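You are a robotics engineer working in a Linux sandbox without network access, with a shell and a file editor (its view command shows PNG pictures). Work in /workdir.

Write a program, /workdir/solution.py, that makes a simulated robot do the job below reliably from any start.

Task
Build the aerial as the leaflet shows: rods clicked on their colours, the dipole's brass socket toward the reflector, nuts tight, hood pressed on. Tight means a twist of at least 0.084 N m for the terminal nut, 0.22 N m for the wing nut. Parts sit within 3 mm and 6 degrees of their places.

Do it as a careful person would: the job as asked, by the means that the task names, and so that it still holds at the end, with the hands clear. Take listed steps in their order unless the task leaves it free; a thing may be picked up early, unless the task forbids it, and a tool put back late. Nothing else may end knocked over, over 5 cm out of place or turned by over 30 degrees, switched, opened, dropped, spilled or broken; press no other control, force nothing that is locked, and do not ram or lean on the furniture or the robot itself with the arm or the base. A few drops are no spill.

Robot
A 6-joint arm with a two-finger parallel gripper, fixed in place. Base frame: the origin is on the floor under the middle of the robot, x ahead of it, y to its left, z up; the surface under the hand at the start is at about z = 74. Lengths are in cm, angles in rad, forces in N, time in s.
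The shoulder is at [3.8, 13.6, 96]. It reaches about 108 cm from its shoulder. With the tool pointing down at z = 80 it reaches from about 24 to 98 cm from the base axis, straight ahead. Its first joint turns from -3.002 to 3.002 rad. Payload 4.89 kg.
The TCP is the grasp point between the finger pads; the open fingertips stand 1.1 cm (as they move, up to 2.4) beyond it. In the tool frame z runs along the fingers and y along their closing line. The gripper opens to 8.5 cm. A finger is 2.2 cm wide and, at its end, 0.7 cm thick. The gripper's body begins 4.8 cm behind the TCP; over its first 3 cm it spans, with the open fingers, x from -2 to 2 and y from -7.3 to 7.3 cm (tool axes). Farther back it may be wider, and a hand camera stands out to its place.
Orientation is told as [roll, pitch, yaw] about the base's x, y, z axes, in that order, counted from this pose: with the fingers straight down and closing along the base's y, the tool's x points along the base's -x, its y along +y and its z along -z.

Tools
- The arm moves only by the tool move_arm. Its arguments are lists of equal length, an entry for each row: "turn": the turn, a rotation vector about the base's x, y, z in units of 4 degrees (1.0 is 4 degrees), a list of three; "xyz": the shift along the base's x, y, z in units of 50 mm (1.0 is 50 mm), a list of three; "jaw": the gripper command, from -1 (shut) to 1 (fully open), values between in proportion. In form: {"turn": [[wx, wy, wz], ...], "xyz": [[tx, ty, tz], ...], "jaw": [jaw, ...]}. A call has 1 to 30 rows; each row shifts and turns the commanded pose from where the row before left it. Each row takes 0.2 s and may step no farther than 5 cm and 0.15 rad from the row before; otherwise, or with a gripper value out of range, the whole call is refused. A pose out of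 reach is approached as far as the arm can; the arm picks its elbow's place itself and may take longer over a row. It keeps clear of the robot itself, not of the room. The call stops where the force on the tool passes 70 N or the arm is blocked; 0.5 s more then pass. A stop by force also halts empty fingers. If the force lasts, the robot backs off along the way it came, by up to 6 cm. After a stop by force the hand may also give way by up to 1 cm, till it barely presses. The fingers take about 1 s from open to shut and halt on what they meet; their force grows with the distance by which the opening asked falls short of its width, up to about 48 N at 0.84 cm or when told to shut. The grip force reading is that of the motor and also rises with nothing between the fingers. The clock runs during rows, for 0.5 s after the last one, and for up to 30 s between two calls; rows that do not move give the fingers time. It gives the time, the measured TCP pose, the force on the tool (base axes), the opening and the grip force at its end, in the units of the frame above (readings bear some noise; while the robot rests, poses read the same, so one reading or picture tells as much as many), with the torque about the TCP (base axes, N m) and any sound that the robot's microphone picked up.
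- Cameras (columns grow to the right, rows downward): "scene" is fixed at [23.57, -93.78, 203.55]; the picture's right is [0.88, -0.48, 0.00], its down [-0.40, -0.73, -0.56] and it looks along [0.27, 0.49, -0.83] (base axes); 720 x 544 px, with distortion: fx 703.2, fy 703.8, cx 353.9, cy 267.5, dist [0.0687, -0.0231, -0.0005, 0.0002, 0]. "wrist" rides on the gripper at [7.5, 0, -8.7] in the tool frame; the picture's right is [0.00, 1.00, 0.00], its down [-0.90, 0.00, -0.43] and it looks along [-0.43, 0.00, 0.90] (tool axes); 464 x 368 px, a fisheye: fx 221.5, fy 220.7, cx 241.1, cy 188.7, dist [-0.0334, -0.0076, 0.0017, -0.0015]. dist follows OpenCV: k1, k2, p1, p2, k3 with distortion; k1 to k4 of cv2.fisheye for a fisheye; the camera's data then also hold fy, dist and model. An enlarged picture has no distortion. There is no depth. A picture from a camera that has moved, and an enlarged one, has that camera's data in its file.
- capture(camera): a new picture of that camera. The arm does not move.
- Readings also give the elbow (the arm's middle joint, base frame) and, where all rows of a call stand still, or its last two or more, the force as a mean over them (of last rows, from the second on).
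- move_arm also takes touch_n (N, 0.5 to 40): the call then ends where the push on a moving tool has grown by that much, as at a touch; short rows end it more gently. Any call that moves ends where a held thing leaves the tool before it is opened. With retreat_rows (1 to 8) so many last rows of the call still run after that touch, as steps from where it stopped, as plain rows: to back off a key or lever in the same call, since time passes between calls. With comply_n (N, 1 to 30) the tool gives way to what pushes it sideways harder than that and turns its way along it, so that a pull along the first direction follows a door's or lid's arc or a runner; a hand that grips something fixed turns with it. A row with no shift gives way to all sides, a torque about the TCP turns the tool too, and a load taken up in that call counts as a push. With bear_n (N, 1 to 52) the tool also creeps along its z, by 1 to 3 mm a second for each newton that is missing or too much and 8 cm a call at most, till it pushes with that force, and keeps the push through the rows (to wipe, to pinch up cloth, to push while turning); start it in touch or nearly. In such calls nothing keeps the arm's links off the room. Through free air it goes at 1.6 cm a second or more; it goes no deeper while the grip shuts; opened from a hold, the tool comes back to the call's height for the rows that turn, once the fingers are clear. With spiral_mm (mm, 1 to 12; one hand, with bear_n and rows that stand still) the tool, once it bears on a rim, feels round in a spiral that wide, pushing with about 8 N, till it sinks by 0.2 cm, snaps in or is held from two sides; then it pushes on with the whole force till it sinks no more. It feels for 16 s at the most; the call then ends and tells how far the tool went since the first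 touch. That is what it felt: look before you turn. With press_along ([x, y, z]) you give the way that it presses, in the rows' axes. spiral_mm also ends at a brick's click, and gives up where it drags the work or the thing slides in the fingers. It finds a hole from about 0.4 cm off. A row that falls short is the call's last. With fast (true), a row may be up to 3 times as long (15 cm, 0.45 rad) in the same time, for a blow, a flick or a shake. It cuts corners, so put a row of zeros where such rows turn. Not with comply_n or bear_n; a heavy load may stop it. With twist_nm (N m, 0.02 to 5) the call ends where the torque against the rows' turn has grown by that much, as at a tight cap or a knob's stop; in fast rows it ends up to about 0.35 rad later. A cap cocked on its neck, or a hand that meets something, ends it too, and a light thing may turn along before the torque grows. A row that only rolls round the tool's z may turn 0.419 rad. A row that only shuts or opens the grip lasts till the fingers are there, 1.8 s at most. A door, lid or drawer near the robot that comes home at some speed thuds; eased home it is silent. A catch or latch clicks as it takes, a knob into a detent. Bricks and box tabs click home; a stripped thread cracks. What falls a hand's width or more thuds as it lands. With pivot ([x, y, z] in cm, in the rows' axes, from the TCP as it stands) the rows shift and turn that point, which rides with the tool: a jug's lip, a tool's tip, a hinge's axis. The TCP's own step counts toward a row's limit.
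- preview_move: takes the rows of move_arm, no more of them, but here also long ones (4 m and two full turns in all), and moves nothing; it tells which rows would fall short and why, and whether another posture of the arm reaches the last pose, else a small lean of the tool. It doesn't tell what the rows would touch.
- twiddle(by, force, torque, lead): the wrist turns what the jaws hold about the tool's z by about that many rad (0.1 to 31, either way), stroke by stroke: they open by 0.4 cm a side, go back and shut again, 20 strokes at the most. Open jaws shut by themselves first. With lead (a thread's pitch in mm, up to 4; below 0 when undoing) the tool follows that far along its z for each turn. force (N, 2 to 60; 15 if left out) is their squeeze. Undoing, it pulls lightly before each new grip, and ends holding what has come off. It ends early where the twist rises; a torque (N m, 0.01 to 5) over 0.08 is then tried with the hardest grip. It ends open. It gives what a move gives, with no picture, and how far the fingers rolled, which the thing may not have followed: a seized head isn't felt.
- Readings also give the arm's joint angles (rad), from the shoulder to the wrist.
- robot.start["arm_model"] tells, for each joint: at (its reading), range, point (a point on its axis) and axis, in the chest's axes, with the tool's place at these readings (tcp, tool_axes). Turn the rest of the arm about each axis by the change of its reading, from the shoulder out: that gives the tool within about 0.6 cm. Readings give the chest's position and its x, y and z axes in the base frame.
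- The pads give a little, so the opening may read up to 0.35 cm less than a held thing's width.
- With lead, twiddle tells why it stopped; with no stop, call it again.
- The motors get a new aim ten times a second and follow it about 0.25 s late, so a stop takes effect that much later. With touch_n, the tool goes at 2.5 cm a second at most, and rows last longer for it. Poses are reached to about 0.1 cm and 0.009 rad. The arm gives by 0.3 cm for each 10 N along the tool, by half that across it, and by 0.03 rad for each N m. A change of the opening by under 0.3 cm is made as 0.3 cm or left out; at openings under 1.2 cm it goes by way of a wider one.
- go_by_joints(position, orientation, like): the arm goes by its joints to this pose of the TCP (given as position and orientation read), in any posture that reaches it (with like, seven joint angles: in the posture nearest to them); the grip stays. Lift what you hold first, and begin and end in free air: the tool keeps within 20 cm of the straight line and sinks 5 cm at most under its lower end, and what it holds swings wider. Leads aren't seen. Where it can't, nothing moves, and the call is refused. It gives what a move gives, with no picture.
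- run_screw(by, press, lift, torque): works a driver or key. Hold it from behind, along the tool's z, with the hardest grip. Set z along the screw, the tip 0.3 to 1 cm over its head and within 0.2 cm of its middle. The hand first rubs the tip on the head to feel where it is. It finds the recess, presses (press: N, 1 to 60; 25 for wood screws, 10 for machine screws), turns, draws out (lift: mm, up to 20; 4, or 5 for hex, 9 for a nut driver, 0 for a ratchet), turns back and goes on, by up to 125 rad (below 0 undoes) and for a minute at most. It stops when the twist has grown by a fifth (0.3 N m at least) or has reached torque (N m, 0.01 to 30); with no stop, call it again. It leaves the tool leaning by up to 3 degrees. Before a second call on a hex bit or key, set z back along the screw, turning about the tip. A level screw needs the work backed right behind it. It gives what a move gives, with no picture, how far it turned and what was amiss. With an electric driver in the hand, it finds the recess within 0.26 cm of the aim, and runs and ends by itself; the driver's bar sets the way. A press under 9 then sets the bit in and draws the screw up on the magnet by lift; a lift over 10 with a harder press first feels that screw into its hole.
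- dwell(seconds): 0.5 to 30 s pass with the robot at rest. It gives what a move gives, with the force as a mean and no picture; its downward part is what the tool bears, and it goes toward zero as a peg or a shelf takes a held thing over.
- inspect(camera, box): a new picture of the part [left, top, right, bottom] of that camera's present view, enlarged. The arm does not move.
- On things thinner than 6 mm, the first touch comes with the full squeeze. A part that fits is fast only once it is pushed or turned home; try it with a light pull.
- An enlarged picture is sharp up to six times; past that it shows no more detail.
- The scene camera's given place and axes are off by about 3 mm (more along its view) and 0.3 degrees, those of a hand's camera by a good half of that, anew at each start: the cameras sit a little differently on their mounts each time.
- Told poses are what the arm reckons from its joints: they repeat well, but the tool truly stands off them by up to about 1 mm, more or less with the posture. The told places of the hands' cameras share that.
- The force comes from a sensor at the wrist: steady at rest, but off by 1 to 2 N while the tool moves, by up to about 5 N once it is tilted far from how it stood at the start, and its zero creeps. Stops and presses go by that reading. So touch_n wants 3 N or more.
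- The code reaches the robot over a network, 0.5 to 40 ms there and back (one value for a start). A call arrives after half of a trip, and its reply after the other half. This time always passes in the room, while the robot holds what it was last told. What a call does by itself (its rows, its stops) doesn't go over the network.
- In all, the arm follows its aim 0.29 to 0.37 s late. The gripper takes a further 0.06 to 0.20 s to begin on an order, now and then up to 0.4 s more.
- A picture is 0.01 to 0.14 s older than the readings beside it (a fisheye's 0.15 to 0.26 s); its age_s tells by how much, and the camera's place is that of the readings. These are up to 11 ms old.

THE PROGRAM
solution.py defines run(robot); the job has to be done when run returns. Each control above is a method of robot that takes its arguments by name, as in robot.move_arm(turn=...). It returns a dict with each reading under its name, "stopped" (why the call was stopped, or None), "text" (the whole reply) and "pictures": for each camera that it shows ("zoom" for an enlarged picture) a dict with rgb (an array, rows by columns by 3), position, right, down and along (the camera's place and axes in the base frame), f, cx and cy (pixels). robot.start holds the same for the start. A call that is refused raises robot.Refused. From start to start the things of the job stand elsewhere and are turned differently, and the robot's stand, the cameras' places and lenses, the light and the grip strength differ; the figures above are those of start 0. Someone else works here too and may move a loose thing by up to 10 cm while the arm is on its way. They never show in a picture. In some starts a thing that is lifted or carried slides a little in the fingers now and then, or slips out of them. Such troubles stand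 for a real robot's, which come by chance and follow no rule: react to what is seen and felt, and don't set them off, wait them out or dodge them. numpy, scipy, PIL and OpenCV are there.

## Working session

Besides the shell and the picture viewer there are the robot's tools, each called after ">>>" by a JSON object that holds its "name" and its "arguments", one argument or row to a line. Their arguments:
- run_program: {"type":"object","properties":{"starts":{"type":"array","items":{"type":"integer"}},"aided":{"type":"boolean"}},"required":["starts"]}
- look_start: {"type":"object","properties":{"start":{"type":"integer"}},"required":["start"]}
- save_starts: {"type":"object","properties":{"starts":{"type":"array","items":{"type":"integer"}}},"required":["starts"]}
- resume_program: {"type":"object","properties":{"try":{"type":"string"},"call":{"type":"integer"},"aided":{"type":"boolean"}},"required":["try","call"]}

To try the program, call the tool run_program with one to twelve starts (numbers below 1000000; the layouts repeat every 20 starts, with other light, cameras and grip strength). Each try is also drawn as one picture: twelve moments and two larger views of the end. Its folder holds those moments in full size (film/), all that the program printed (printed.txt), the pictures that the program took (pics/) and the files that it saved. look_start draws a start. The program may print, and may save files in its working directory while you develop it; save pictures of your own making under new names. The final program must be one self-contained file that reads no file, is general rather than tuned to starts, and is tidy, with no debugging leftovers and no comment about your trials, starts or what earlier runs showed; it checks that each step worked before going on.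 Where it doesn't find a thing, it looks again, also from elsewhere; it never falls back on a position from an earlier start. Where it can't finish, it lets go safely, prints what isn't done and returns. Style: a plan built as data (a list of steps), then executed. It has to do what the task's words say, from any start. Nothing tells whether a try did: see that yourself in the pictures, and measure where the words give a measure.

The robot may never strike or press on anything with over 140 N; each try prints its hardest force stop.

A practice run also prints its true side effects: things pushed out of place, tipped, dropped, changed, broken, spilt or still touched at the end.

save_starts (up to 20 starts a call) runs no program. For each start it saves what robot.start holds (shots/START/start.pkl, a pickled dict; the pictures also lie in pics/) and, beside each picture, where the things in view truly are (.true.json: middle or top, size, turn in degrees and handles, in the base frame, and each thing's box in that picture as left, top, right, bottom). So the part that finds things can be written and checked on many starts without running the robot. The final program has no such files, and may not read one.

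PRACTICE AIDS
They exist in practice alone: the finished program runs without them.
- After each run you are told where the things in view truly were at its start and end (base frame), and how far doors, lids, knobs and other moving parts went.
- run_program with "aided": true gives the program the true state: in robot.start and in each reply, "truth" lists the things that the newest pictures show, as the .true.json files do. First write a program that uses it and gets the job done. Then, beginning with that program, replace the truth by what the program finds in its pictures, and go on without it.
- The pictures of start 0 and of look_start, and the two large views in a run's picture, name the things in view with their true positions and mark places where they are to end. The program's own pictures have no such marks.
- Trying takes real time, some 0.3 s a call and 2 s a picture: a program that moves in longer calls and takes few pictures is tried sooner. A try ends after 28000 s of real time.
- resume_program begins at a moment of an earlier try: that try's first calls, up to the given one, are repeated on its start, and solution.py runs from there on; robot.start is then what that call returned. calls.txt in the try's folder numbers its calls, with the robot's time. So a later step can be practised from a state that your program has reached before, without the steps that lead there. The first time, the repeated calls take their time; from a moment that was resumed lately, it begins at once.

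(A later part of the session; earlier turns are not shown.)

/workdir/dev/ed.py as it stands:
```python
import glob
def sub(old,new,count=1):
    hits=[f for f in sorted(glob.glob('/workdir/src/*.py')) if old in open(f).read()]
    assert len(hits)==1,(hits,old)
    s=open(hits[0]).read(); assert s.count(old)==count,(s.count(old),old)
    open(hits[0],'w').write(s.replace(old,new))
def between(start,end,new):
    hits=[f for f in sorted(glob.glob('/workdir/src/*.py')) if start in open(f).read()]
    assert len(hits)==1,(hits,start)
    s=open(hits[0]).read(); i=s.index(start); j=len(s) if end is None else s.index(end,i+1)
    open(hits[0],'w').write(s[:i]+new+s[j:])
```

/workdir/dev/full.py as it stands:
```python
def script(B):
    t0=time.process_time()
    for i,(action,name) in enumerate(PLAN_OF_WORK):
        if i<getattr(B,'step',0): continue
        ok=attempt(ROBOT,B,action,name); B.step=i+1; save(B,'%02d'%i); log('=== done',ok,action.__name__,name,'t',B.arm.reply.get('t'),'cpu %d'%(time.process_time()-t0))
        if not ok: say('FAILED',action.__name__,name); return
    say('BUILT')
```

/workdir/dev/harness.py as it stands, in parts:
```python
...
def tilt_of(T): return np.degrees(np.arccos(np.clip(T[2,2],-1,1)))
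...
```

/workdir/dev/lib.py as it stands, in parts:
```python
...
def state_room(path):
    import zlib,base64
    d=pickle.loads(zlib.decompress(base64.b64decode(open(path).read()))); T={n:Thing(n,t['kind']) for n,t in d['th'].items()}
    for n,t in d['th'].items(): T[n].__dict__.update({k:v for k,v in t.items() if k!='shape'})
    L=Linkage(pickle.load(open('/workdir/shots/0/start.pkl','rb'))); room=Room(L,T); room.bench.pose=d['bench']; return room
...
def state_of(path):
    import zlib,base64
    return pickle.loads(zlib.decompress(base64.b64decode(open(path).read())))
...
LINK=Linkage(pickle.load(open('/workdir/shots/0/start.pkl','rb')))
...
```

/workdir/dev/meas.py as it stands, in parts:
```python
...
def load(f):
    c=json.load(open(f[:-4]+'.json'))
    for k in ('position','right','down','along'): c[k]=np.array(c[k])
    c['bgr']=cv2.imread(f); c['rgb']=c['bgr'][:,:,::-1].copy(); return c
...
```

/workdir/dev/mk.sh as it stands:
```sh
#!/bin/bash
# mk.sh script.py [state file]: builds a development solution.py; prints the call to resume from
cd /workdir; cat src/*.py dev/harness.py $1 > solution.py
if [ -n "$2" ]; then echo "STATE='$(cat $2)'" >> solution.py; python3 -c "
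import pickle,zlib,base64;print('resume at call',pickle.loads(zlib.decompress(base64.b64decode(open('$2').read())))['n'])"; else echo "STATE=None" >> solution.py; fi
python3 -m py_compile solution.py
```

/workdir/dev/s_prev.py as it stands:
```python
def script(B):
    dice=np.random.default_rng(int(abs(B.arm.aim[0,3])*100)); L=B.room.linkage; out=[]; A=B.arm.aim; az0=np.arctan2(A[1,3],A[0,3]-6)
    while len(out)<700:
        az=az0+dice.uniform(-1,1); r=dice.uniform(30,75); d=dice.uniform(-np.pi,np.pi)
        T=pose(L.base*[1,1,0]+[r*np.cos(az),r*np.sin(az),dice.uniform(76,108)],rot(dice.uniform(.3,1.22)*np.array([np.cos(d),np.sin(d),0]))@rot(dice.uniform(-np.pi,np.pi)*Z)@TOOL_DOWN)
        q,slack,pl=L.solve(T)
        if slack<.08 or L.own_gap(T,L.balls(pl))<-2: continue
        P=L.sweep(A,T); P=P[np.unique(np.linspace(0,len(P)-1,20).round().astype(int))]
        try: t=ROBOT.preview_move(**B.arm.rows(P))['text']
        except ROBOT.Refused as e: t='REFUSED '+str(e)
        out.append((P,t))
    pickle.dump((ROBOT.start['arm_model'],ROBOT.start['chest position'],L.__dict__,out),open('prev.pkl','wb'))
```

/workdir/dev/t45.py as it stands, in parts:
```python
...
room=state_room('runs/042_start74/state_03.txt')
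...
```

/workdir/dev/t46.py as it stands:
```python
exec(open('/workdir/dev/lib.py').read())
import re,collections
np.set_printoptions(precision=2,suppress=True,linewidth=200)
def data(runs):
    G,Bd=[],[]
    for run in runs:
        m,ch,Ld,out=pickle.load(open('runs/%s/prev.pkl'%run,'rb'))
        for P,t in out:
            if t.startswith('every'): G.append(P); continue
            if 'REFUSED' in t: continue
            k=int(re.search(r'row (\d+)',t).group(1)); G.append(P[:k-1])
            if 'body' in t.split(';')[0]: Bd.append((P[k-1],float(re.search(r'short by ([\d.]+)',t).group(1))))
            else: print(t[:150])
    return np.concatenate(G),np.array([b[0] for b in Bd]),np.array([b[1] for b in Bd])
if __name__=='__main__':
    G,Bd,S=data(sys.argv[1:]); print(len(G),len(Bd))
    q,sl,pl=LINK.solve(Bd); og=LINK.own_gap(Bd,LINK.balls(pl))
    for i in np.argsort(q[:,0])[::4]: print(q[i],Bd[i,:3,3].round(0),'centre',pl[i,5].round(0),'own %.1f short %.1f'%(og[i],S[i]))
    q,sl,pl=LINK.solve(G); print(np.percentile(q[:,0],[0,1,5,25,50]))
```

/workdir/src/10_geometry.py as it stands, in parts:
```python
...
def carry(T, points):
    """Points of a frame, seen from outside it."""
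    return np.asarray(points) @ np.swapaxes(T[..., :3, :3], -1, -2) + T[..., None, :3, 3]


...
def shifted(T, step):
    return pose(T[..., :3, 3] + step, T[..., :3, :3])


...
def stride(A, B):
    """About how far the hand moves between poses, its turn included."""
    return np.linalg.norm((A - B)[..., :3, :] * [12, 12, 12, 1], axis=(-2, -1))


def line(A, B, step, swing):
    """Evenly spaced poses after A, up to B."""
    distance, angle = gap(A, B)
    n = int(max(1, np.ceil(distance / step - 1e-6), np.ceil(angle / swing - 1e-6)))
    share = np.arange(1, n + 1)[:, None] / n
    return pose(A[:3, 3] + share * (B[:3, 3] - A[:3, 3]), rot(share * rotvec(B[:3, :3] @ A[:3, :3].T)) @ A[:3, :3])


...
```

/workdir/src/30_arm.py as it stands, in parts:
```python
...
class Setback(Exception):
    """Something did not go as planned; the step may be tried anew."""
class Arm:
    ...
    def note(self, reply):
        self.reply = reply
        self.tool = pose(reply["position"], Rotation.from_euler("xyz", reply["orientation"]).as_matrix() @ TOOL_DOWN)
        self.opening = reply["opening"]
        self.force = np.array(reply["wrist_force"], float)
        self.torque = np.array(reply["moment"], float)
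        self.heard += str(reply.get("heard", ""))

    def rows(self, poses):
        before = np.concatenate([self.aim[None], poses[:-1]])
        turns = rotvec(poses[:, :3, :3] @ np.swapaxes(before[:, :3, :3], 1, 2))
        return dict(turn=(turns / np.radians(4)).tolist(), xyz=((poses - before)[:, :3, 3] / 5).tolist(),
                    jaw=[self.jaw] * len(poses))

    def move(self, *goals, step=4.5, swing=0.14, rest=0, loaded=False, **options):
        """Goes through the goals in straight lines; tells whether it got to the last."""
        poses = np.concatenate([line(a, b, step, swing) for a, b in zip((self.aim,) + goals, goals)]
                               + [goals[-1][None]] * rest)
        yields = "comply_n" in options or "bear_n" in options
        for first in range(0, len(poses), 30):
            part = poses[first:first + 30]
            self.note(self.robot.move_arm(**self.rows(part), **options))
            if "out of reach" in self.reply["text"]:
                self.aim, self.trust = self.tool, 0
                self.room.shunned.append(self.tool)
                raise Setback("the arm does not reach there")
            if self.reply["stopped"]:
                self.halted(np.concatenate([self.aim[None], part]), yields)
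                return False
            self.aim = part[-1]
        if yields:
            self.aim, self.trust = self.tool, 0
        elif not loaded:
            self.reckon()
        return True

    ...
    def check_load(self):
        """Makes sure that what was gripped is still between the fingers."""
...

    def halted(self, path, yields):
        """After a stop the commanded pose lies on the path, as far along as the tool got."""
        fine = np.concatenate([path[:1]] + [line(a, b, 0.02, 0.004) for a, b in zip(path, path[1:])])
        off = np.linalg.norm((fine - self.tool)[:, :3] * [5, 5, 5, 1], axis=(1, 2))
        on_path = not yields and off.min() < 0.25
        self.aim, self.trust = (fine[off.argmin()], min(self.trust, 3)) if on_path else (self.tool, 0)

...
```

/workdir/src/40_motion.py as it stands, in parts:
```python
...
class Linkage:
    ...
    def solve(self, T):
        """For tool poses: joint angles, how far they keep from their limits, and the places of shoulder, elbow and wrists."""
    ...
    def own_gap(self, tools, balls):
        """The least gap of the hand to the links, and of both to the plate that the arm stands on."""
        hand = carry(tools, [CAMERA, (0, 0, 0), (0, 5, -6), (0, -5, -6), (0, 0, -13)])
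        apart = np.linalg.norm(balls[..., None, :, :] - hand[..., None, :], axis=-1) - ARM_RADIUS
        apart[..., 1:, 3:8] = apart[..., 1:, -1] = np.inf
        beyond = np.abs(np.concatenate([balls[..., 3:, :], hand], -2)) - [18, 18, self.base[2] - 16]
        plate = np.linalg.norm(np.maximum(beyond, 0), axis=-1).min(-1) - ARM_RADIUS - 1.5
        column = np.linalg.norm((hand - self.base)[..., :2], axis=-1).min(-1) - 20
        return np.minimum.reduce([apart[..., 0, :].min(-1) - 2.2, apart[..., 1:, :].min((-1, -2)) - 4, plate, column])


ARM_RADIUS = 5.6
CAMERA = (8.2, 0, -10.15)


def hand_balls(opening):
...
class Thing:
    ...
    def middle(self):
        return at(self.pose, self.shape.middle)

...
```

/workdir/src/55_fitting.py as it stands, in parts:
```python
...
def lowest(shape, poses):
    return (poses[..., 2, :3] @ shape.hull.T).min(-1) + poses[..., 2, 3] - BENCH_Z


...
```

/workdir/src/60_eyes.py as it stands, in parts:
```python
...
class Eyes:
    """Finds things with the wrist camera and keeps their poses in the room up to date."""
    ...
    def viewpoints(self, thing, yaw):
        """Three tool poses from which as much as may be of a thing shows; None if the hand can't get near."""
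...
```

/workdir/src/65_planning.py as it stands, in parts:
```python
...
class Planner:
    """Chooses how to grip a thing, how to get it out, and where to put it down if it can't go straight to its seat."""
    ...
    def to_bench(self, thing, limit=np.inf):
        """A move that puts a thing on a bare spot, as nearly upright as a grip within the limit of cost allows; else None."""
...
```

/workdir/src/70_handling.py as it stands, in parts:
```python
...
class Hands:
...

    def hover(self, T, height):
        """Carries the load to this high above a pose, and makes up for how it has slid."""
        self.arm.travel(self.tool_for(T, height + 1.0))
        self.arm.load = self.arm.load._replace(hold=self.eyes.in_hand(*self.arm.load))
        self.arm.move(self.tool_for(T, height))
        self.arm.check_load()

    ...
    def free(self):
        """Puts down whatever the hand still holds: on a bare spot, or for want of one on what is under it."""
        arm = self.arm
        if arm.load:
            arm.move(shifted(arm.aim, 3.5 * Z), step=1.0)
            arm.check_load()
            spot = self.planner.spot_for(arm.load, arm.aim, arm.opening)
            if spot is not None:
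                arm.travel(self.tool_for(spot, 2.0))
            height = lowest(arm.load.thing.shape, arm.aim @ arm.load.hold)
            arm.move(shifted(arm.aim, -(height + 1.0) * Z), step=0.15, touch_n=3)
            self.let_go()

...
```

View /workdir/shots/16/pics/000_scene.png

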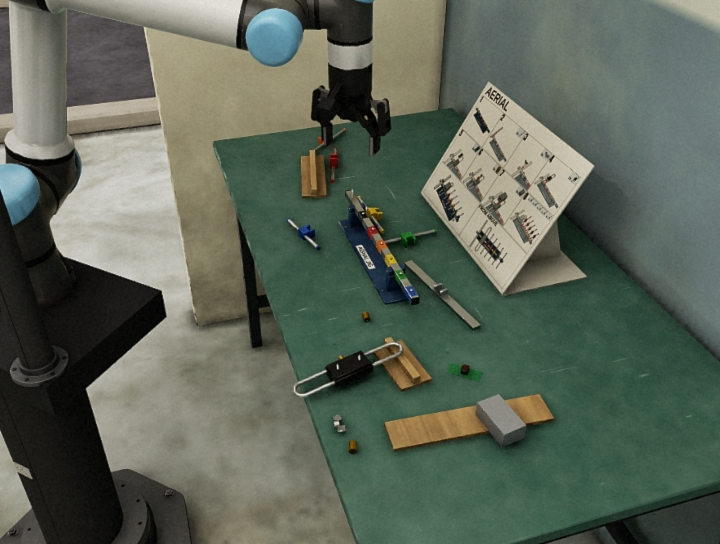

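```bash
cd /workdir; cat > dev/t47.py <<'E'
exec(open('/workdir/dev/t46.py').read().split("if __name__")[0])
G,Bd,S=data(sys.argv[1:])
def balls(T):
    q,sl,pl=LINK.solve(T); return q,np.concatenate([LINK.balls(pl),carry(T,[(0,0,-13),(0,0,-19),CAMERA])],1),pl
qg,bg,pg=balls(G[::2]); qb,bb,pb=balls(Bd); keep=LINK.own_gap(Bd,LINK.balls(pb))>2; bb=bb[keep]; qb=qb[keep]
res=[]
for x in np.arange(-30,10,1.):
    for y in np.arange(-40,-10,1.):
        dg=np.linalg.norm(bg[...,:2]-[x,y],axis=-1).min(-1); db=np.linalg.norm(bb[...,:2]-[x,y],axis=-1).min(-1)
        r=np.percentile(db,97); res.append(((dg<r).sum(),x,y,r,db.max(),dg.min()))
for r in sorted(res)[:8]: print(np.round(r,1))
E
timeout 300 python3 dev/t47.py 043_start76 043_start0; python3 - <<'E'
import cv2,numpy as np,pickle
ims=[cv2.resize(cv2.imread(f'/workdir/shots/{n}/pics/000_scene.png'),(300,227)) for n in range(20)]
cv2.imwrite('/workdir/tmp/m1.png',np.vstack([np.hstack(ims[i:i+5]) for i in range(0,20,5)]))
for n in range(20):
    s=pickle.load(open(f'/workdir/shots/{n}/start.pkl','rb')); print(n,np.round(s['pictures']['scene']['position']),s['chest position'],s['position'])
E
```

```text
[116.   -4.  -22.    3.3  13.2   0.9]
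[119.   -5.  -22.    4.1  13.1   1.6]
[120.  -13.  -18.   12.7  13.4   8.9]
[120.  -10.  -20.    9.3  12.9   6.9]
[120.   -8.  -16.    8.9   9.7   6.7]
[121.   -9.  -16.    9.8  10.5   7.6]
[121.   -7.  -21.    6.2  12.5   3.8]
[123.  -14.  -18.   13.6  14.2   9. ]
0 [ 24. -94. 204.] [-0.01, 0.0, 96.0] [51.95, 20.86, 102.52]
1 [ 81. -83. 175.] [0.0, -0.0, 96.0] [38.97, 22.72, 109.08]
2 [  5. -63. 165.] [0.0, -0.0, 95.97] [59.94, 12.72, 106.44]
3 [ 30.  93. 154.] [0.02, -0.01, 96.0] [54.75, -32.57, 105.21]
4 [  15. -103.  146.] [0.01, 0.0, 95.99] [63.7, -7.96, 108.92]
5 [ 29. -69. 197.] [-0.01, -0.01, 96.0] [35.34, -31.65, 111.18]
6 [ 28.  58. 169.] [-0.01, -0.02, 95.99] [45.87, -24.18, 111.43]
7 [-25.  44. 163.] [0.0, 0.01, 96.0] [56.84, 3.71, 109.41]
8 [-12. -88. 146.] [-0.0, 0.02, 96.0] [23.61, -36.46, 110.35]
9 [ 23.  41. 175.] [-0.02, -0.01, 95.99] [37.52, -40.01, 105.0]
10 [ 30. -93. 155.] [-0.0, 0.01, 95.99] [30.42, -39.73, 101.57]
11 [ 33.  55. 172.] [-0.01, -0.01, 95.99] [28.97, -49.33, 110.48]
12 [ 13.  67. 200.] [0.02, -0.02, 96.01] [29.4, -39.64, 108.45]
13 [ 17. -65. 179.] [-0.01, -0.01, 95.99] [54.22, -0.32, 110.81]
14 [ 66. -59. 147.] [0.0, -0.01, 96.0] [54.39, 26.76, 104.15]
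15 [-13. -65. 156.] [0.02, -0.0, 95.99] [48.14, -0.27, 101.46]
16 [ -63. -103.  164.] [0.0, -0.0, 96.02] [42.44, -48.08, 104.73]
17 [  6. -75. 160.] [-0.0, 0.0, 96.02] [41.67, -12.43, 110.52]
18 [  35. -120.  184.] [-0.01, 0.01, 96.01] [23.91, -43.24, 107.71]
19 [ 37. -86. 174.] [-0.01, 0.01, 95.99] [29.56, -32.14, 107.01]
```

View /workdir/tmp/m1.png

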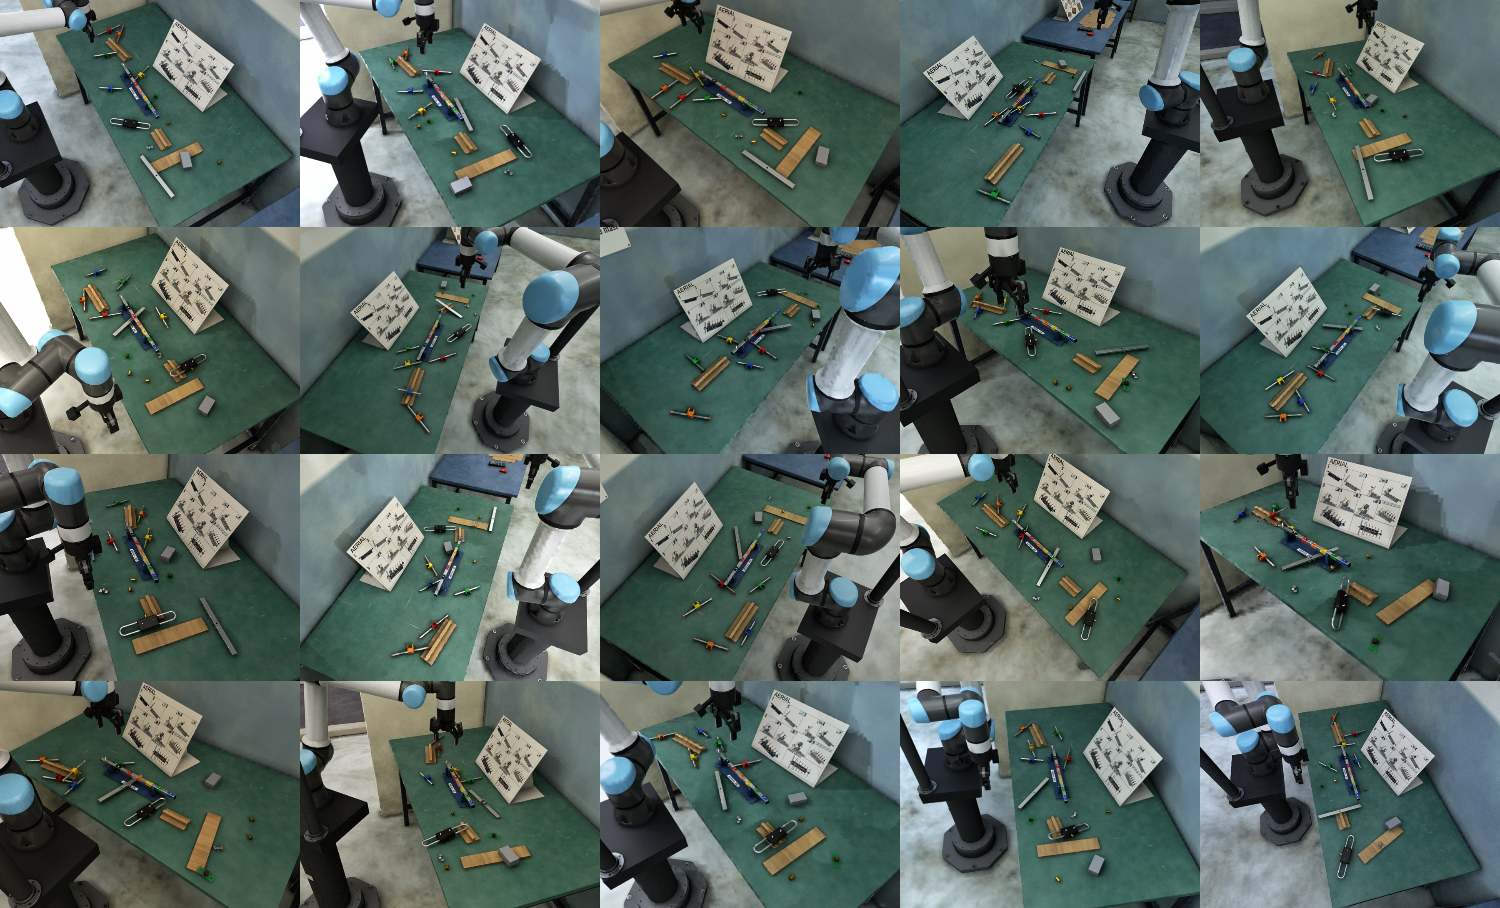

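```bash
cd /workdir; python3 - <<'E'
import cv2,numpy as np
ims=[cv2.imread(f'/workdir/shots/{n}/pics/000_scene.png')[:, a:a+360] for n,a in ((18,0),(4,0),(11,360),(19,0))]
im=np.hstack(ims); im=(255*(im/255.)**.55).astype(np.uint8)
cv2.imwrite('/workdir/tmp/m1.png',im)
E
cat dev/meas.py | head -40
```

```text
import json,cv2,numpy as np,glob
from scipy.spatial.transform import Rotation as Rot
def load(f):
    c=json.load(open(f[:-4]+'.json'))
    for k in ('position','right','down','along'): c[k]=np.array(c[k])
    c['bgr']=cv2.imread(f); c['rgb']=c['bgr'][:,:,::-1].copy(); return c
def proj(c,P):
    d=np.asarray(P)-c['position']; z=d@c['along']
    return np.stack([c['cx']+c['f']*(d@c['right'])/z,c['cy']+c['f']*(d@c['down'])/z],-1)
def ortho(c,o,ex,ey,xr,yr,s,grid=1.0,gamma=1.0):
    xs=np.arange(xr[0],xr[1],1/s); ys=np.arange(yr[1],yr[0],-1/s)
    P=np.asarray(o)+xs[None,:,None]*np.asarray(ex)+ys[:,None,None]*np.asarray(ey)
    uv=proj(c,P).astype(np.float32)
    im=cv2.remap(c['bgr'],uv[...,0],uv[...,1],cv2.INTER_CUBIC)
    im=(255*(im/255.)**gamma).astype(np.uint8)
    ov=im.copy()
    for x in np.arange(np.ceil(xr[0]/grid)*grid,xr[1],grid):
        u=int(round((x-xr[0])*s)); cv2.line(ov,(u,0),(u,im.shape[0]),(0,255,255),1); cv2.putText(im,'%g'%round(x,2),(u+1,im.shape[0]-3),0,0.38,(0,255,255),1)
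    for y in np.arange(np.ceil(yr[0]/grid)*grid,yr[1],grid):
        u=int(round((yr[1]-y)*s)); cv2.line(ov,(0,u),(im.shape[1],u),(0,255,255),1); cv2.putText(im,'%g'%round(y,2),(1,u-2),0,0.38,(0,255,255),1)
    return cv2.addWeighted(im,0.7,ov,0.3,0)
def tri(obs):
    A=np.zeros((3,3));b=np.zeros(3);L=[]
    for c,(u,v) in obs:
        d=c['along']+c['right']*(u-c['cx'])/c['f']+c['down']*(v-c['cy'])/c['f']; d/=np.linalg.norm(d)
        M=np.eye(3)-np.outer(d,d); A+=M; b+=M@c['position']; L.append((M,c['position']))
    X=np.linalg.solve(A,b); return X,[round(float(np.linalg.norm(M@(X-p))),3) for M,p in L]
```

View /workdir/tmp/m1.png

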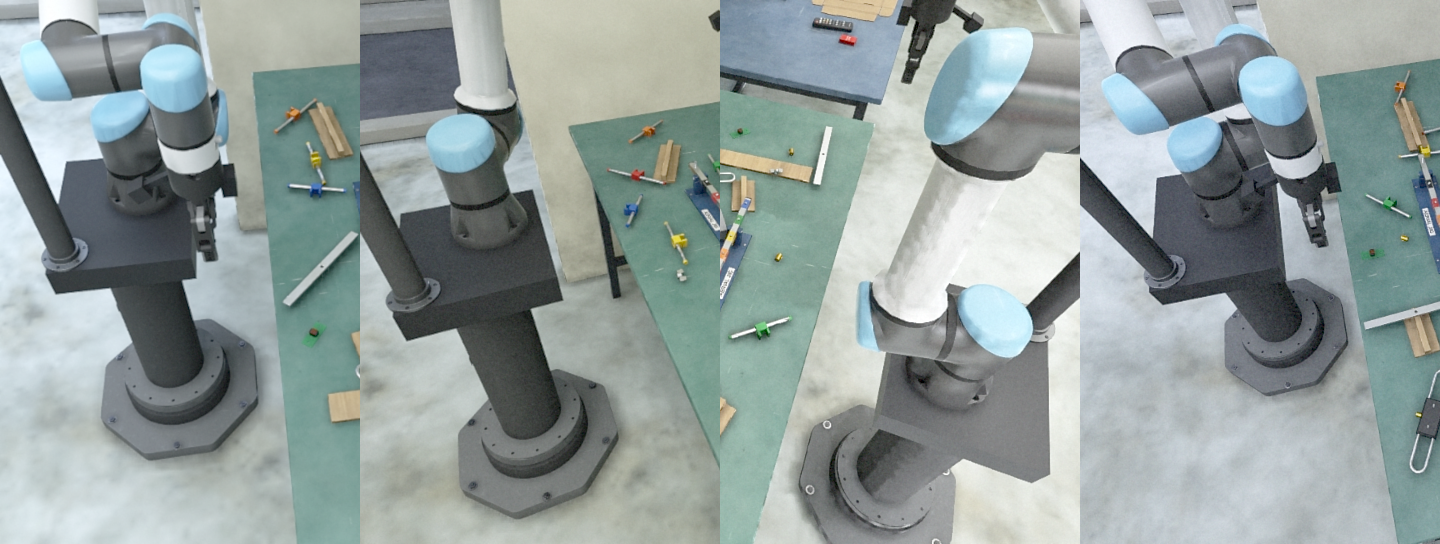

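```bash
cd /workdir; cat > dev/t47.py <<'E'
exec(open('/workdir/dev/t46.py').read().split("if __name__")[0])
obs=[]
for n,uv in ((18,(66,253)),(4,(54,294)),(19,(86,272))):
    c=meas.load(f'shots/{n}/pics/000_scene.png'); K=np.array([[c['f'],0,c['cx']],[0,c['f'],c['cy']],[0,0,1]])
    u=cv2.undistortPoints(np.array([[uv]],float),K,np.array(c['dist']),P=K)[0,0]; obs.append((c,u))
M,e=meas.tri(obs); print(M,e)
G,Bd,S=data(['043_start76','043_start0'])
def d(T):
    q,sl,pl=LINK.solve(T); b=np.concatenate([LINK.balls(pl),carry(T,[(0,0,-13),(0,0,-19),CAMERA])],1); D=np.linalg.norm(b[...,:2]-M[:2],axis=-1); return q,D.min(-1),D.argmin(-1),LINK.own_gap(T,LINK.balls(pl))
qb,db,ib,ob=d(Bd); qg,dg,ig,og=d(G)
print('bad',np.percentile(db[ob>2],[0,25,50,75,95,100]),np.bincount(ib[ob>2])); print('good',np.percentile(dg,[0,.1,.5,1,2,5,10]))
print('own gaps of the other bad',np.sort(ob[db>14]))
for i in np.argsort(-db)[:14]: print(qb[i],db[i].round(1),ib[i],ob[i].round(1),S[i])
for lim in (-1.9,-1.85,-1.8): print(lim,(qb[:,0]>lim).sum())
E
timeout 300 python3 dev/t47.py
```

```text
[ -7.86 -19.09  82.09] [0.901, 0.526, 0.399]
bad [ 3.25  4.98  6.    6.87  7.69 11.06] [ 0 11  0  0  0  0 13  0 16 37 41 24 19 21  3]
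good [ 5.09  5.77  6.74  7.45  8.34 10.39 12.86]
own gaps of the other bad [-1.43  0.39  0.46  0.46  0.46  0.48  0.55  0.61  0.78  0.98]
[ 0.88  1.09  1.24  2.1   2.7  -1.57] 48.6 2 0.4 1.3
[0.   0.8  1.68 2.92 2.61 1.03] 46.0 2 0.5 2.1
[-0.29  0.89  1.36  2.23  2.6  -2.06] 45.5 2 0.5 3.4
[ 0.14  0.71  1.19  1.38  2.64 -1.78] 45.2 2 0.5 0.3
[ 0.09  0.6   1.87  2.12  2.57 -2.46] 43.5 2 1.0 0.9
[ 1.19  0.93  2.72  4.48  1.76 -1.09] 37.3 16 -1.4 1.5
[-0.04  0.2   2.6   2.93  2.61 -2.21] 29.5 1 0.5 1.9
[-0.97  0.59  1.63  2.16  2.63  0.59] 27.8 1 0.8 0.5
[-1.07  0.47  1.96  2.75  2.61  0.88] 23.8 1 0.5 0.5
[-1.12  0.9   2.73  4.02  0.56  1.78] 19.9 6 0.6 1.7
[ 0.86 -0.3   2.38  2.34  1.66 -1.8 ] 11.1 1 8.5 0.7
[ 0.73 -0.34  2.57  2.78  1.75 -0.18] 10.6 1 6.1 0.8
[ 0.84 -0.33  2.45  2.41  2.01 -2.44] 10.4 1 6.7 1.5
[-1.81  0.42  1.68  2.35  2.6   1.46] 9.7 8 1.1 1.8
-1.9 27
-1.85 14
-1.8 13
```

```bash
cd /workdir; cat > tmp/e.py <<'E'
import sys; sys.path.insert(0,'/workdir/dev')
from ed import *
sub('''        """The least gap of the hand to the links, and of both to the plate that the arm stands on."""''',
'''        """The least gap of the hand to the links, and of both to the plate that the arm stands on and the mast beside it."""''')
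sub('''        return np.minimum.reduce([apart[..., 0, :].min(-1) - 2.2, apart[..., 1:, :].min((-1, -2)) - 4, plate, column])''',
'''        mast = np.linalg.norm(balls[..., :2] - MAST, axis=-1).min(-1) - ARM_RADIUS - 4.6
        return np.minimum.reduce([apart[..., 0, :].min(-1) - 2.2, apart[..., 1:, :].min((-1, -2)) - 4, plate, column, mast])''')
sub('''CAMERA = (8.2, 0, -10.15)
''','''CAMERA = (8.2, 0, -10.15)
MAST = (-8.0, -19.0)
''')
sub('''            if "out of reach" in self.reply["text"]:
                self.aim, self.trust = self.tool, 0
                self.room.shunned.append(self.tool)
                raise Setback("the arm does not reach there")
            if self.reply["stopped"]:
                self.halted(np.concatenate([self.aim[None], part]), yields)
                return False
''','''            if "out of reach" in self.reply["text"]:
                self.back_off(np.concatenate([self.aim[None], part]))
                raise Setback("the arm does not reach there")
            if self.reply["stopped"]:
                self.halted(np.concatenate([self.aim[None], part]), yields)
                return False
''')
sub('''    def halted(self, path, yields):''','''    def back_off(self, path):
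        """Goes back a little along a path on which the arm has stuck, and shuns that pose from now on."""
        self.room.shunned.append(self.tool)
        self.aim, earlier = self.tool, path[max(stride(path, self.tool).argmin() - 2, 0)]
        self.note(self.robot.move_arm(**self.rows(np.concatenate([line(self.aim, earlier, 4.5, 0.14), earlier[None]]))))
        self.aim, self.trust = self.tool, 0

    def halted(self, path, yields):''')
sub('''            arm.move(shifted(arm.aim, 3.5 * Z), step=1.0)
            arm.check_load()
''','''            arm.move(shifted(arm.aim, np.clip(13 - self.load_height(), 0, 3.5) * Z), step=1.0)
            arm.check_load()
''')
sub('''            height = lowest(arm.load.thing.shape, arm.aim @ arm.load.hold)
            arm.move(shifted(arm.aim, -(height + 1.0) * Z), step=0.15, touch_n=3)
''','''            arm.move(shifted(arm.aim, -(self.load_height() + 1.0) * Z), step=0.15, touch_n=3)
''')
sub('''    def hover(self, T, height):''','''    def load_height(self):
        return lowest(self.arm.load.thing.shape, self.arm.aim @ self.arm.load.hold)

    def hover(self, T, height):''')
E
python3 tmp/e.py; dev/mk.sh dev/full.py
```

```text
(no output)
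```

>>> {"name": "run_program", "arguments": {
  "starts": [74,76,77,78,79,80],
  "aided": true
}}

```text
start 74: the program ran to its end; ended at 1449 s after 986 calls; force stops 0; side effects: none; picture: runs/044_start74/film.png
truly, at the start (base frame, cm): reflector bar middle [57.3, 30.7, 75.5], turned 109.0 degrees; balun board middle [77.9, -8.9, 74.6], turned 151.0 degrees; wing nut middle [51.7, 15.1, 74.7], turned 104.0 degrees; folded dipole middle [68.7, 5.9, 76.3], turned 175.0 degrees; terminal nut middle [81.1, 32.2, 74.6], turned 86.0 degrees; terminal nut middle [66.0, 25.2, 75.2], turned -85.0 degrees; weather hood middle [104.0, 10.3, 75.9], turned -23.0 degrees; director rod middle [38.1, 64.2, 76.7], turned -45.0 degrees; director rod middle [37.4, 34.0, 75.0], turned 34.0 degrees; director rod middle [46.9, 54.1, 75.0], turned 32.0 degrees; director rod middle [37.4, 75.3, 75.0], turned 100.0 degrees; director rod middle [21.9, 69.1, 75.0], turned 166.0 degrees; long batten middle [34.9, 67.3, 75.2], turned -45.0 degrees
truly, at the end (base frame, cm): reflector bar middle [44.9, 48.9, 79.8], turned 135.0 degrees; wing nut middle [44.9, 48.9, 81.7], turned 107.0 degrees; folded dipole middle [50.1, 43.7, 81.0], turned -45.0 degrees; weather hood middle [50.4, 43.3, 83.1], turned 135.0 degrees; director rod middle [55.0, 38.7, 80.3], turned -45.0 degrees; director rod middle [58.9, 34.9, 80.3], turned -45.0 degrees; director rod middle [62.8, 31.0, 80.3], turned 135.0 degrees; director rod middle [66.7, 27.1, 80.3], turned 135.0 degrees; director rod middle [70.6, 23.2, 80.3], turned -45.0 degrees; short batten middle [75.5, 11.5, 75.2], turned -44.0 degrees; narrow board middle [92.1, 7.1, 74.4], turned -55.0 degrees;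 leaflet middle [79.5, 57.8, 87.3], turned -37.0 degrees
 642 SETBACK the orange rod has moved op [None, 3.47, 3.47, None]
click_on, orange rod: the orange rod has moved
 774 SETBACK the green rod slipped out of the fingers op [2.56, 2.56, 1.57, 1.57]
click_on, green rod: the green rod slipped out of the fingers
 910 SETBACK the blue rod slipped out of the fingers op [2.0, 2.0, 1.12, 1.12]
click_on, blue rod: the blue rod slipped out of the fingers
 986 BUILT

start 76: the program ran to its end; ended at 1603 s after 1317 calls; force stops 0; side effects: none; picture: runs/044_start76/film.png
truly, at the start (base frame, cm): 
truly, at the end (base frame, cm): 
 162 SETBACK the wing nut is not to be found op [8.53, None, 8.53, None]
find, jig: the wing nut is not to be found
 315 SETBACK the wing nut is not to be found op [8.53, None, 8.53, None]
find, jig: the wing nut is not to be found
 468 SETBACK the wing nut is not to be found op [8.53, None, 8.53, None]
find, jig: the wing nut is not to be found
 642 SETBACK the wing nut is not to be found op [8.53, None, 8.53, None]
find, jig: the wing nut is not to be found
 795 SETBACK the wing nut is not to be found op [8.53, None, 8.53, None]
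find, jig: the wing nut is not to be found
 969 SETBACK the wing nut is not to be found op [8.53, None, 8.53, None]
find, jig: the wing nut is not to be found
1143 SETBACK the wing nut is not to be found op [8.53, None, 8.53, None]
find, jig: the wing nut is not to be found
1317 SETBACK the wing nut is not to be found op [8.53, None, 8.53, None]
find, jig: the wing nut is not to be found
1317 FAILED find jig

start 77: the program ran to its end; ended at 1238 s after 817 calls; force stops 0; side effects: none; picture: runs/044_start77/film.png
truly, at the start (base frame, cm): reflector bar middle [40.9, -5.1, 75.0], turned -22.0 degrees; balun board middle [57.5, -58.1, 74.6], turned -38.0 degrees; wing nut middle [38.5, -23.0, 74.7], turned -119.0 degrees; folded dipole middle [44.9, -38.7, 77.3], turned -87.0 degrees; terminal nut middle [39.8, -54.0, 74.6], turned -166.0 degrees; terminal nut middle [59.6, -37.7, 74.6], turned -4.0 degrees; weather hood middle [65.1, -29.2, 75.4], turned 69.0 degrees; director rod middle [60.1, 2.6, 75.0], turned 59.0 degrees; director rod middle [35.0, 47.7, 75.0], turned 77.0 degrees; director rod middle [41.6, 22.5, 75.0], turned 163.0 degrees; director rod middle [57.8, 24.7, 75.0], turned -20.0 degrees; director rod middle [55.0, 39.8, 75.0], turned 1.0 degrees; short batten middle [44.8, -36.4, 75.2], turned -87.0 degrees; narrow board middle [48.3, -46.8, 74.4], turned -90.0 degrees
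truly, at the end (base frame, cm): reflector bar middle [51.3, 12.8, 79.8], turned 90.0 degrees; wing nut middle [51.3, 12.8, 81.7], turned -119.0 degrees; folded dipole middle [51.3, 5.5, 81.0], turned -90.0 degrees; weather hood middle [51.3, 5.0, 83.1], turned 90.0 degrees; director rod middle [51.3, -1.5, 80.3], turned -90.0 degrees; director rod middle [51.3, -7.0, 80.3], turned -90.0 degrees; director rod middle [51.3, -12.5, 80.3], turned -90.0 degrees; director rod middle [51.3, -18.0, 80.3], turned 90.0 degrees; director rod middle [51.3, -23.5, 80.3], turned 90.0 degrees; short batten middle [44.8, -36.5, 75.2], turned -87.0 degrees; narrow board middle [48.3, -46.8, 74.4], turned -90.0 degrees; leaflet middle [83.8, -5.9, 87.3], turned -83.0 degrees
 817 BUILT

start 78: the program ran to its end; ended at 1364 s after 916 calls; force stops 0; side effects: none; picture: runs/044_start78/film.png
truly, at the start (base frame, cm): 
truly, at the end (base frame, cm): reflector bar middle [56.3, 2.8, 79.8], turned -90.0 degrees; wing nut middle [56.3, 2.8, 81.7], turned -111.0 degrees; folded dipole middle [56.3, -4.5, 81.0], turned -90.0 degrees; weather hood middle [56.3, -5.0, 83.1], turned 90.0 degrees; director rod middle [56.3, -11.5, 80.3], turned 90.0 degrees; director rod middle [56.3, -17.0, 80.3], turned 90.0 degrees; director rod middle [56.3, -22.5, 80.3], turned -90.0 degrees; director rod middle [56.3, -28.0, 80.3], turned 90.0 degrees; director rod middle [56.3, -33.5, 80.3], turned -90.0 degrees; short batten middle [49.7, -46.2, 75.2], turned -80.0 degrees; narrow board middle [53.3, -56.8, 74.4], turned -90.0 degrees; leaflet middle [87.6, -15.7, 87.3], turned -78.0 degrees
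  91 SETBACK the fingers did not close on the red rod as they should op [3.49, 1.55, 3.49, 3.49]
make_room, reflector: the fingers did not close on the red rod as they should
 916 BUILT

start 79: the program ran to its end; ended at 1298 s after 865 calls; force stops 0; side effects: none; picture: runs/044_start79/film.png
truly, at the start (base frame, cm): reflector bar middle [44.9, -39.1, 76.2], turned -87.0 degrees; balun board middle [38.0, -19.3, 74.6], turned 88.0 degrees; wing nut middle [61.2, -61.7, 75.5], turned 115.0 degrees; folded dipole middle [42.2, -62.5, 76.1], turned -30.0 degrees; terminal nut middle [46.9, -16.8, 74.6], turned 144.0 degrees; terminal nut middle [62.9, -27.1, 74.6], turned -2.0 degrees; weather hood middle [70.7, -52.5, 75.9], turned 108.0 degrees; director rod middle [68.5, 18.9, 75.0], turned 9.0 degrees; director rod middle [57.6, 40.3, 75.0], turned 63.0 degrees; director rod middle [59.0, 11.5, 75.0], turned -96.0 degrees; director rod middle [45.3, -5.0, 75.0], turned -138.0 degrees; director rod middle [63.2, -5.4, 75.0], turned 1.0 degrees; short batten middle [45.1, -43.1, 75.2], turned -87.0 degrees
truly, at the end (base frame, cm): reflector bar middle [56.3, 2.8, 79.8], turned -90.0 degrees; wing nut middle [56.3, 2.8, 81.7], turned -107.0 degrees; folded dipole middle [56.3, -4.5, 81.0], turned -90.0 degrees; weather hood middle [56.3, -5.0, 83.1], turned 90.0 degrees; director rod middle [56.3, -11.5, 80.3], turned 90.0 degrees; director rod middle [56.3, -17.0, 80.3], turned -90.0 degrees; director rod middle [56.3, -22.5, 80.3], turned 91.0 degrees; director rod middle [56.3, -28.0, 80.3], turned 90.0 degrees; director rod middle [56.3, -33.5, 80.3], turned 90.0 degrees; short batten middle [45.1, -43.1, 75.2],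 turned -87.0 degrees; narrow board middle [61.8, -60.4, 74.4], turned -66.0 degrees; leaflet middle [83.9, -13.5, 87.3], turned -74.0 degrees
 327 SETBACK the first nut has moved op [None, 2.32, 2.32, None]
screw_on, first nut: the first nut has moved
 865 BUILT

start 80: the program ran to its end; ended at 1297 s after 832 calls; force stops 0; side effects: none; picture: runs/044_start80/film.png
truly, at the start (base frame, cm): reflector bar middle [51.2, -50.8, 75.0], turned -173.0 degrees; balun board middle [73.3, -10.9, 74.6], turned -63.0 degrees; wing nut middle [55.7, -36.3, 74.7], turned 161.0 degrees; folded dipole middle [53.4, -20.0, 76.1], turned -129.0 degrees; terminal nut middle [80.7, -59.1, 74.6], turned -151.0 degrees; terminal nut middle [70.7, -28.9, 74.6], turned -158.0 degrees; weather hood middle [66.8, -51.0, 76.1], turned 162.0 degrees; director rod middle [73.0, 49.0, 75.0], turned 93.0 degrees; director rod middle [77.2, 43.6, 75.0], turned 49.0 degrees; director rod middle [73.6, 6.1, 75.0], turned 92.0 degrees; director rod middle [62.2, 30.6, 75.0], turned 163.0 degrees; director rod middle [53.7, 5.4, 75.0], turned 56.0 degrees; short batten middle [62.8, -35.0, 75.2], turned -90.0 degrees
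truly, at the end (base frame, cm): reflector bar middle [66.3, 12.8, 79.8], turned -90.0 degrees; wing nut middle [66.3, 12.8, 81.7], turned -120.0 degrees; folded dipole middle [66.3, 5.5, 81.0], turned -90.0 degrees; weather hood middle [66.3, 5.0, 83.1], turned -90.0 degrees; director rod middle [66.3, -1.5, 80.3], turned 90.0 degrees; director rod middle [66.3, -7.0, 80.3], turned 90.0 degrees; director rod middle [66.3, -12.5, 80.3], turned -90.0 degrees; director rod middle [66.3, -18.0, 80.3], turned 90.0 degrees; director rod middle [66.3, -23.5, 80.3], turned 90.0 degrees; short batten middle [62.8, -35.0, 75.2], turned -90.0 degrees; narrow board middle [64.2, -47.1, 74.4], turned -93.0 degrees; leaflet middle [96.2, -9.2, 87.3], turned -80.0 degrees
 832 BUILT
```

```bash
cd /workdir; head -30 runs/044_start76/log.txt | cut -c1-170; head -8 runs/042_start76/log.txt | cut -c1-170; cat dev/t27.py; cat dev/top.py | head -20
```

```text
  21 identify missing []
  48 study wing nut None
  69 identify missing []
  78 study wing nut False
  99 identify missing ['wing nut']
 120 identify missing []
 120 study wing nut None
 141 identify missing ['wing nut']
 162 identify missing []
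 162 study wing nut None
 162 SETBACK the wing nut is not to be found op [8.53, None, 8.53, None]
 183 identify missing []
 210 study wing nut None
 231 identify missing ['wing nut']
 252 identify missing []
 252 study wing nut None
 273 identify missing []
 273 study wing nut None
 294 identify missing ['wing nut']
 315 identify missing []
 315 study wing nut None
 315 SETBACK the wing nut is not to be found op [8.53, None, 8.53, None]
 336 identify missing []
 363 study wing nut None
 384 identify missing []
 384 study wing nut None
 405 identify missing ['wing nut']
 426 identify missing []
 426 study wing nut None
 447 identify missing []
  21 identify missing []
  57 study wing nut True [6.5 -64.4 74.7] tilt 90 lift 0.01 
  66 study first nut True [32.4 -56.6 74.6] tilt 90 lift 0.00 
  75 study second nut True [3.4 -68.7 74.6] tilt 89 lift 0.00 
  75 === done True find jig t 96.6 cpu 30
  84 study yellow rod True [65.5 -42.1 75.4] tilt 74 lift 0.05 
  84 pick yellow rod w2.52 lean 24/49 hold [0.95 0.00 2.31] out [-0.0 -0.0 3.0] to [65.7 -10.5 75.2] tilt 0
  90   gripped 2.57
exec(open('/workdir/dev/lib.py').read())
run,n=sys.argv[1],int(sys.argv[2])
e=[e for e in events(run) if e['shots'] and e['shots'][0][0]<=n<=e['shots'][-1][0]][0]
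E,TH,V=stage(e,'after'); t=TH[e['name']]
print(e['what'],e['name'],t.pose is not None and (t.middle().round(2),tilt_of(t.pose)),t.pose is not None and true_of(e,t,t.pose))
show([draw(v,[x for x in TH.values()]) for v in V[1::2]+V[::2]],min(3,len(V)))
# top.py run name [half]: plan view of the room round a thing
exec(open('/workdir/dev/lib.py').read())
def topview(room,c,half=20,px=560,extra=()):
    im=np.full((px,px,3),(70,90,60),np.uint8); s=px/2/half
    P=lambda p:np.c_[px/2-(p[:,1]-c[1])*s,px/2-(p[:,0]-c[0])*s].astype(np.int32)
    S=[(carry(t.pose,k),so.colour) for t in room.others() for k,so in zip(t.shape.corners,t.shape.solids)]
    for k,col in sorted(S,key=lambda a:a[0][:,2].mean()):
        h=cv2.convexHull(P(k)); cv2.fillConvexPoly(im,h,PALETTE[col][4][::-1]); cv2.polylines(im,[h],True,(0,0,0))
    for pts in extra:
        for p in P(pts): cv2.circle(im,tuple(int(v) for v in p),1,(255,0,255),-1)
    return im
if __name__=='__main__':
    ims=[]
    for a in sys.argv[1:]:
        run,name=a.split(':'); room=state_room(run) if run.endswith('.txt') else offline_room(run); t=room.things[name]
        print(a,t.middle().round(1),tilt_of(t.pose),lowest(t.shape,t.pose),'r',np.linalg.norm((t.middle()-room.linkage.base)[:2])); ims.append(topview(room,t.middle(),18,480))
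    show(ims,min(3,len(ims)))
```

```bash
cd /workdir; cat > dev/t47.py <<'E'
exec(open('/workdir/dev/t46.py').read().split("if __name__")[0])
G,Bd,S=data(['043_start76','043_start0'])
def pl_of(T): return LINK.solve(T)[2]
pg,pb=pl_of(G),pl_of(Bd); qb=LINK.solve(Bd)[0]; qg=LINK.solve(G)[0]
kb=(qb[:,0]<-1.83); pb=pb[kb]; Sb=S[kb]; pg=pg[qg[:,0]<-1.6]
def seg(p,a,b,M):
    A,B=p[:,a,:2],p[:,b,:2]; u=np.clip(np.sum((M-A)*(B-A),-1)/np.sum((B-A)**2,-1),0,1); return np.linalg.norm(A+u[:,None]*(B-A)-M,axis=-1),u
res=[]
for x in np.arange(-14,-2,.5):
    for y in np.arange(-26,-14,.5):
        M=np.array([x,y]); dg=seg(pg,2,3,M)[0]; db=seg(pb,2,3,M)[0]
        for r in np.arange(3,12,.1): res.append(((dg<r).sum()+3*(db>r).sum(),x,y,r,(dg<r).sum(),(db>r).sum()))
for r in sorted(res)[:5]: print(np.round(r,1))
M=np.array([-8,-19.]); dg,ug=seg(pg,2,3,M); db,ub=seg(pb,2,3,M)
for lo,hi in ((-1,.01),(.01,.15),(.15,.3),(.3,.5),(.5,.7),(.7,.9),(.9,1.1)):
    a,b=(ug>lo)&(ug<=hi),(ub>lo)&(ub<=hi); print(lo,hi,a.sum(),b.sum(),'good min',np.sort(dg[a])[:4],'bad max',np.sort(db[b])[-4:])
print(LINK.offsets)
E
timeout 300 python3 dev/t47.py
```

```text
[242.   -8.5 -15.    9.4 179.   21. ]
[242.   -8.  -14.5   9.1 176.   22. ]
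[242.   -7.5 -15.5   8.3 179.   21. ]
[242.   -5.  -18.    5.1 182.   20. ]
[243.   -8.5 -16.5   8.9 189.   18. ]
-1 0.01 333 5 good min [6.3  6.32 6.32 6.38] bad max [5.8  6.08 6.08 6.32]
0.01 0.15 213 12 good min [6.74 7.02 7.02 7.15] bad max [7.29 7.37 7.4  7.46]
0.15 0.3 356 33 good min [7.54 7.71 7.74 7.87] bad max [7.6  7.6  7.69 7.79]
0.3 0.5 1165 65 good min [5.45 5.51 5.52 5.54] bad max [7.07 7.22 7.23 7.8 ]
0.5 0.7 497 36 good min [5.24 5.43 5.5  5.53] bad max [5.68 7.18 7.41 8.31]
0.7 0.9 108 29 good min [7.   7.49 7.83 7.83] bad max [7.97 8.36 8.4  8.8 ]
0.9 1.1 37 5 good min [8.83 9.22 9.71 9.93] bad max [7.59 8.06 8.18 8.28]
[13.8  0.7 13.4]
```

```bash
cd /workdir; cat > tmp/e.py <<'E'
import sys; sys.path.insert(0,'/workdir/dev')
from ed import *
sub('''        mast = np.linalg.norm(balls[..., :2] - MAST, axis=-1).min(-1) - ARM_RADIUS - 4.6
''','''        mast = 2.5 * (np.linalg.norm(balls[..., :2] - MAST, axis=-1) - np.interp(balls[..., 2], (133, 137), (8.3, 11))).min(-1)
''')
E
python3 tmp/e.py; cat > dev/t48.py <<'E'
exec(open('/workdir/dev/t46.py').read().split("if __name__")[0])
G,Bd,S=data(['043_start76','043_start0'])
og=lambda T:LINK.own_gap(T,LINK.balls(LINK.solve(T)[2]))
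print(np.sort(og(Bd))[-12:],(og(G)<1.2).mean(),(og(G)<2.2).mean())
room=state_room('runs/042_start76/state_00.txt'); d=state_of('runs/042_start76/state_00.txt')
E=Eyes.__new__(Eyes); E.__dict__.update(d['e'],room=room)
for n in ('wing nut','second nut','balun','hood','dipole'):
    t=room.things[n]; print(n,t.middle().round(1),[E.viewpoints(t,y) is not None for y in (0,1,-1)],end=' ')
    P=Planner(room); m=P.to_bench(t); print(m is not None and (P.cost,tilt_of(m.target)))
E
timeout 300 python3 dev/t48.py
```

```text
[0.44 0.46 0.46 0.46 0.48 0.55 0.6  0.61 0.78 0.9  0.98 1.07] 0.029476149264368985 0.04199969454767602
wing nut [  6.5 -64.4  74.7] [True, True, True] (np.float64(1.1288629421969518), np.float64(28.64788975654117))
second nut [  3.4 -68.7  74.6] [True, True, True] (np.float64(1.835515619047319), np.float64(0.0))
balun [ 27.4 -78.2  74.6] [True, True, True] (np.float64(0.6499639146090133), np.float64(0.0))
hood [ 17.8 -87.5  76.2] [True, True, True] (np.float64(0.28663952505689017), np.float64(0.0))
dipole [ 17.2 -60.4  76.3] [True, True, True] (np.float64(0.37353740795883883), np.float64(0.0))
```

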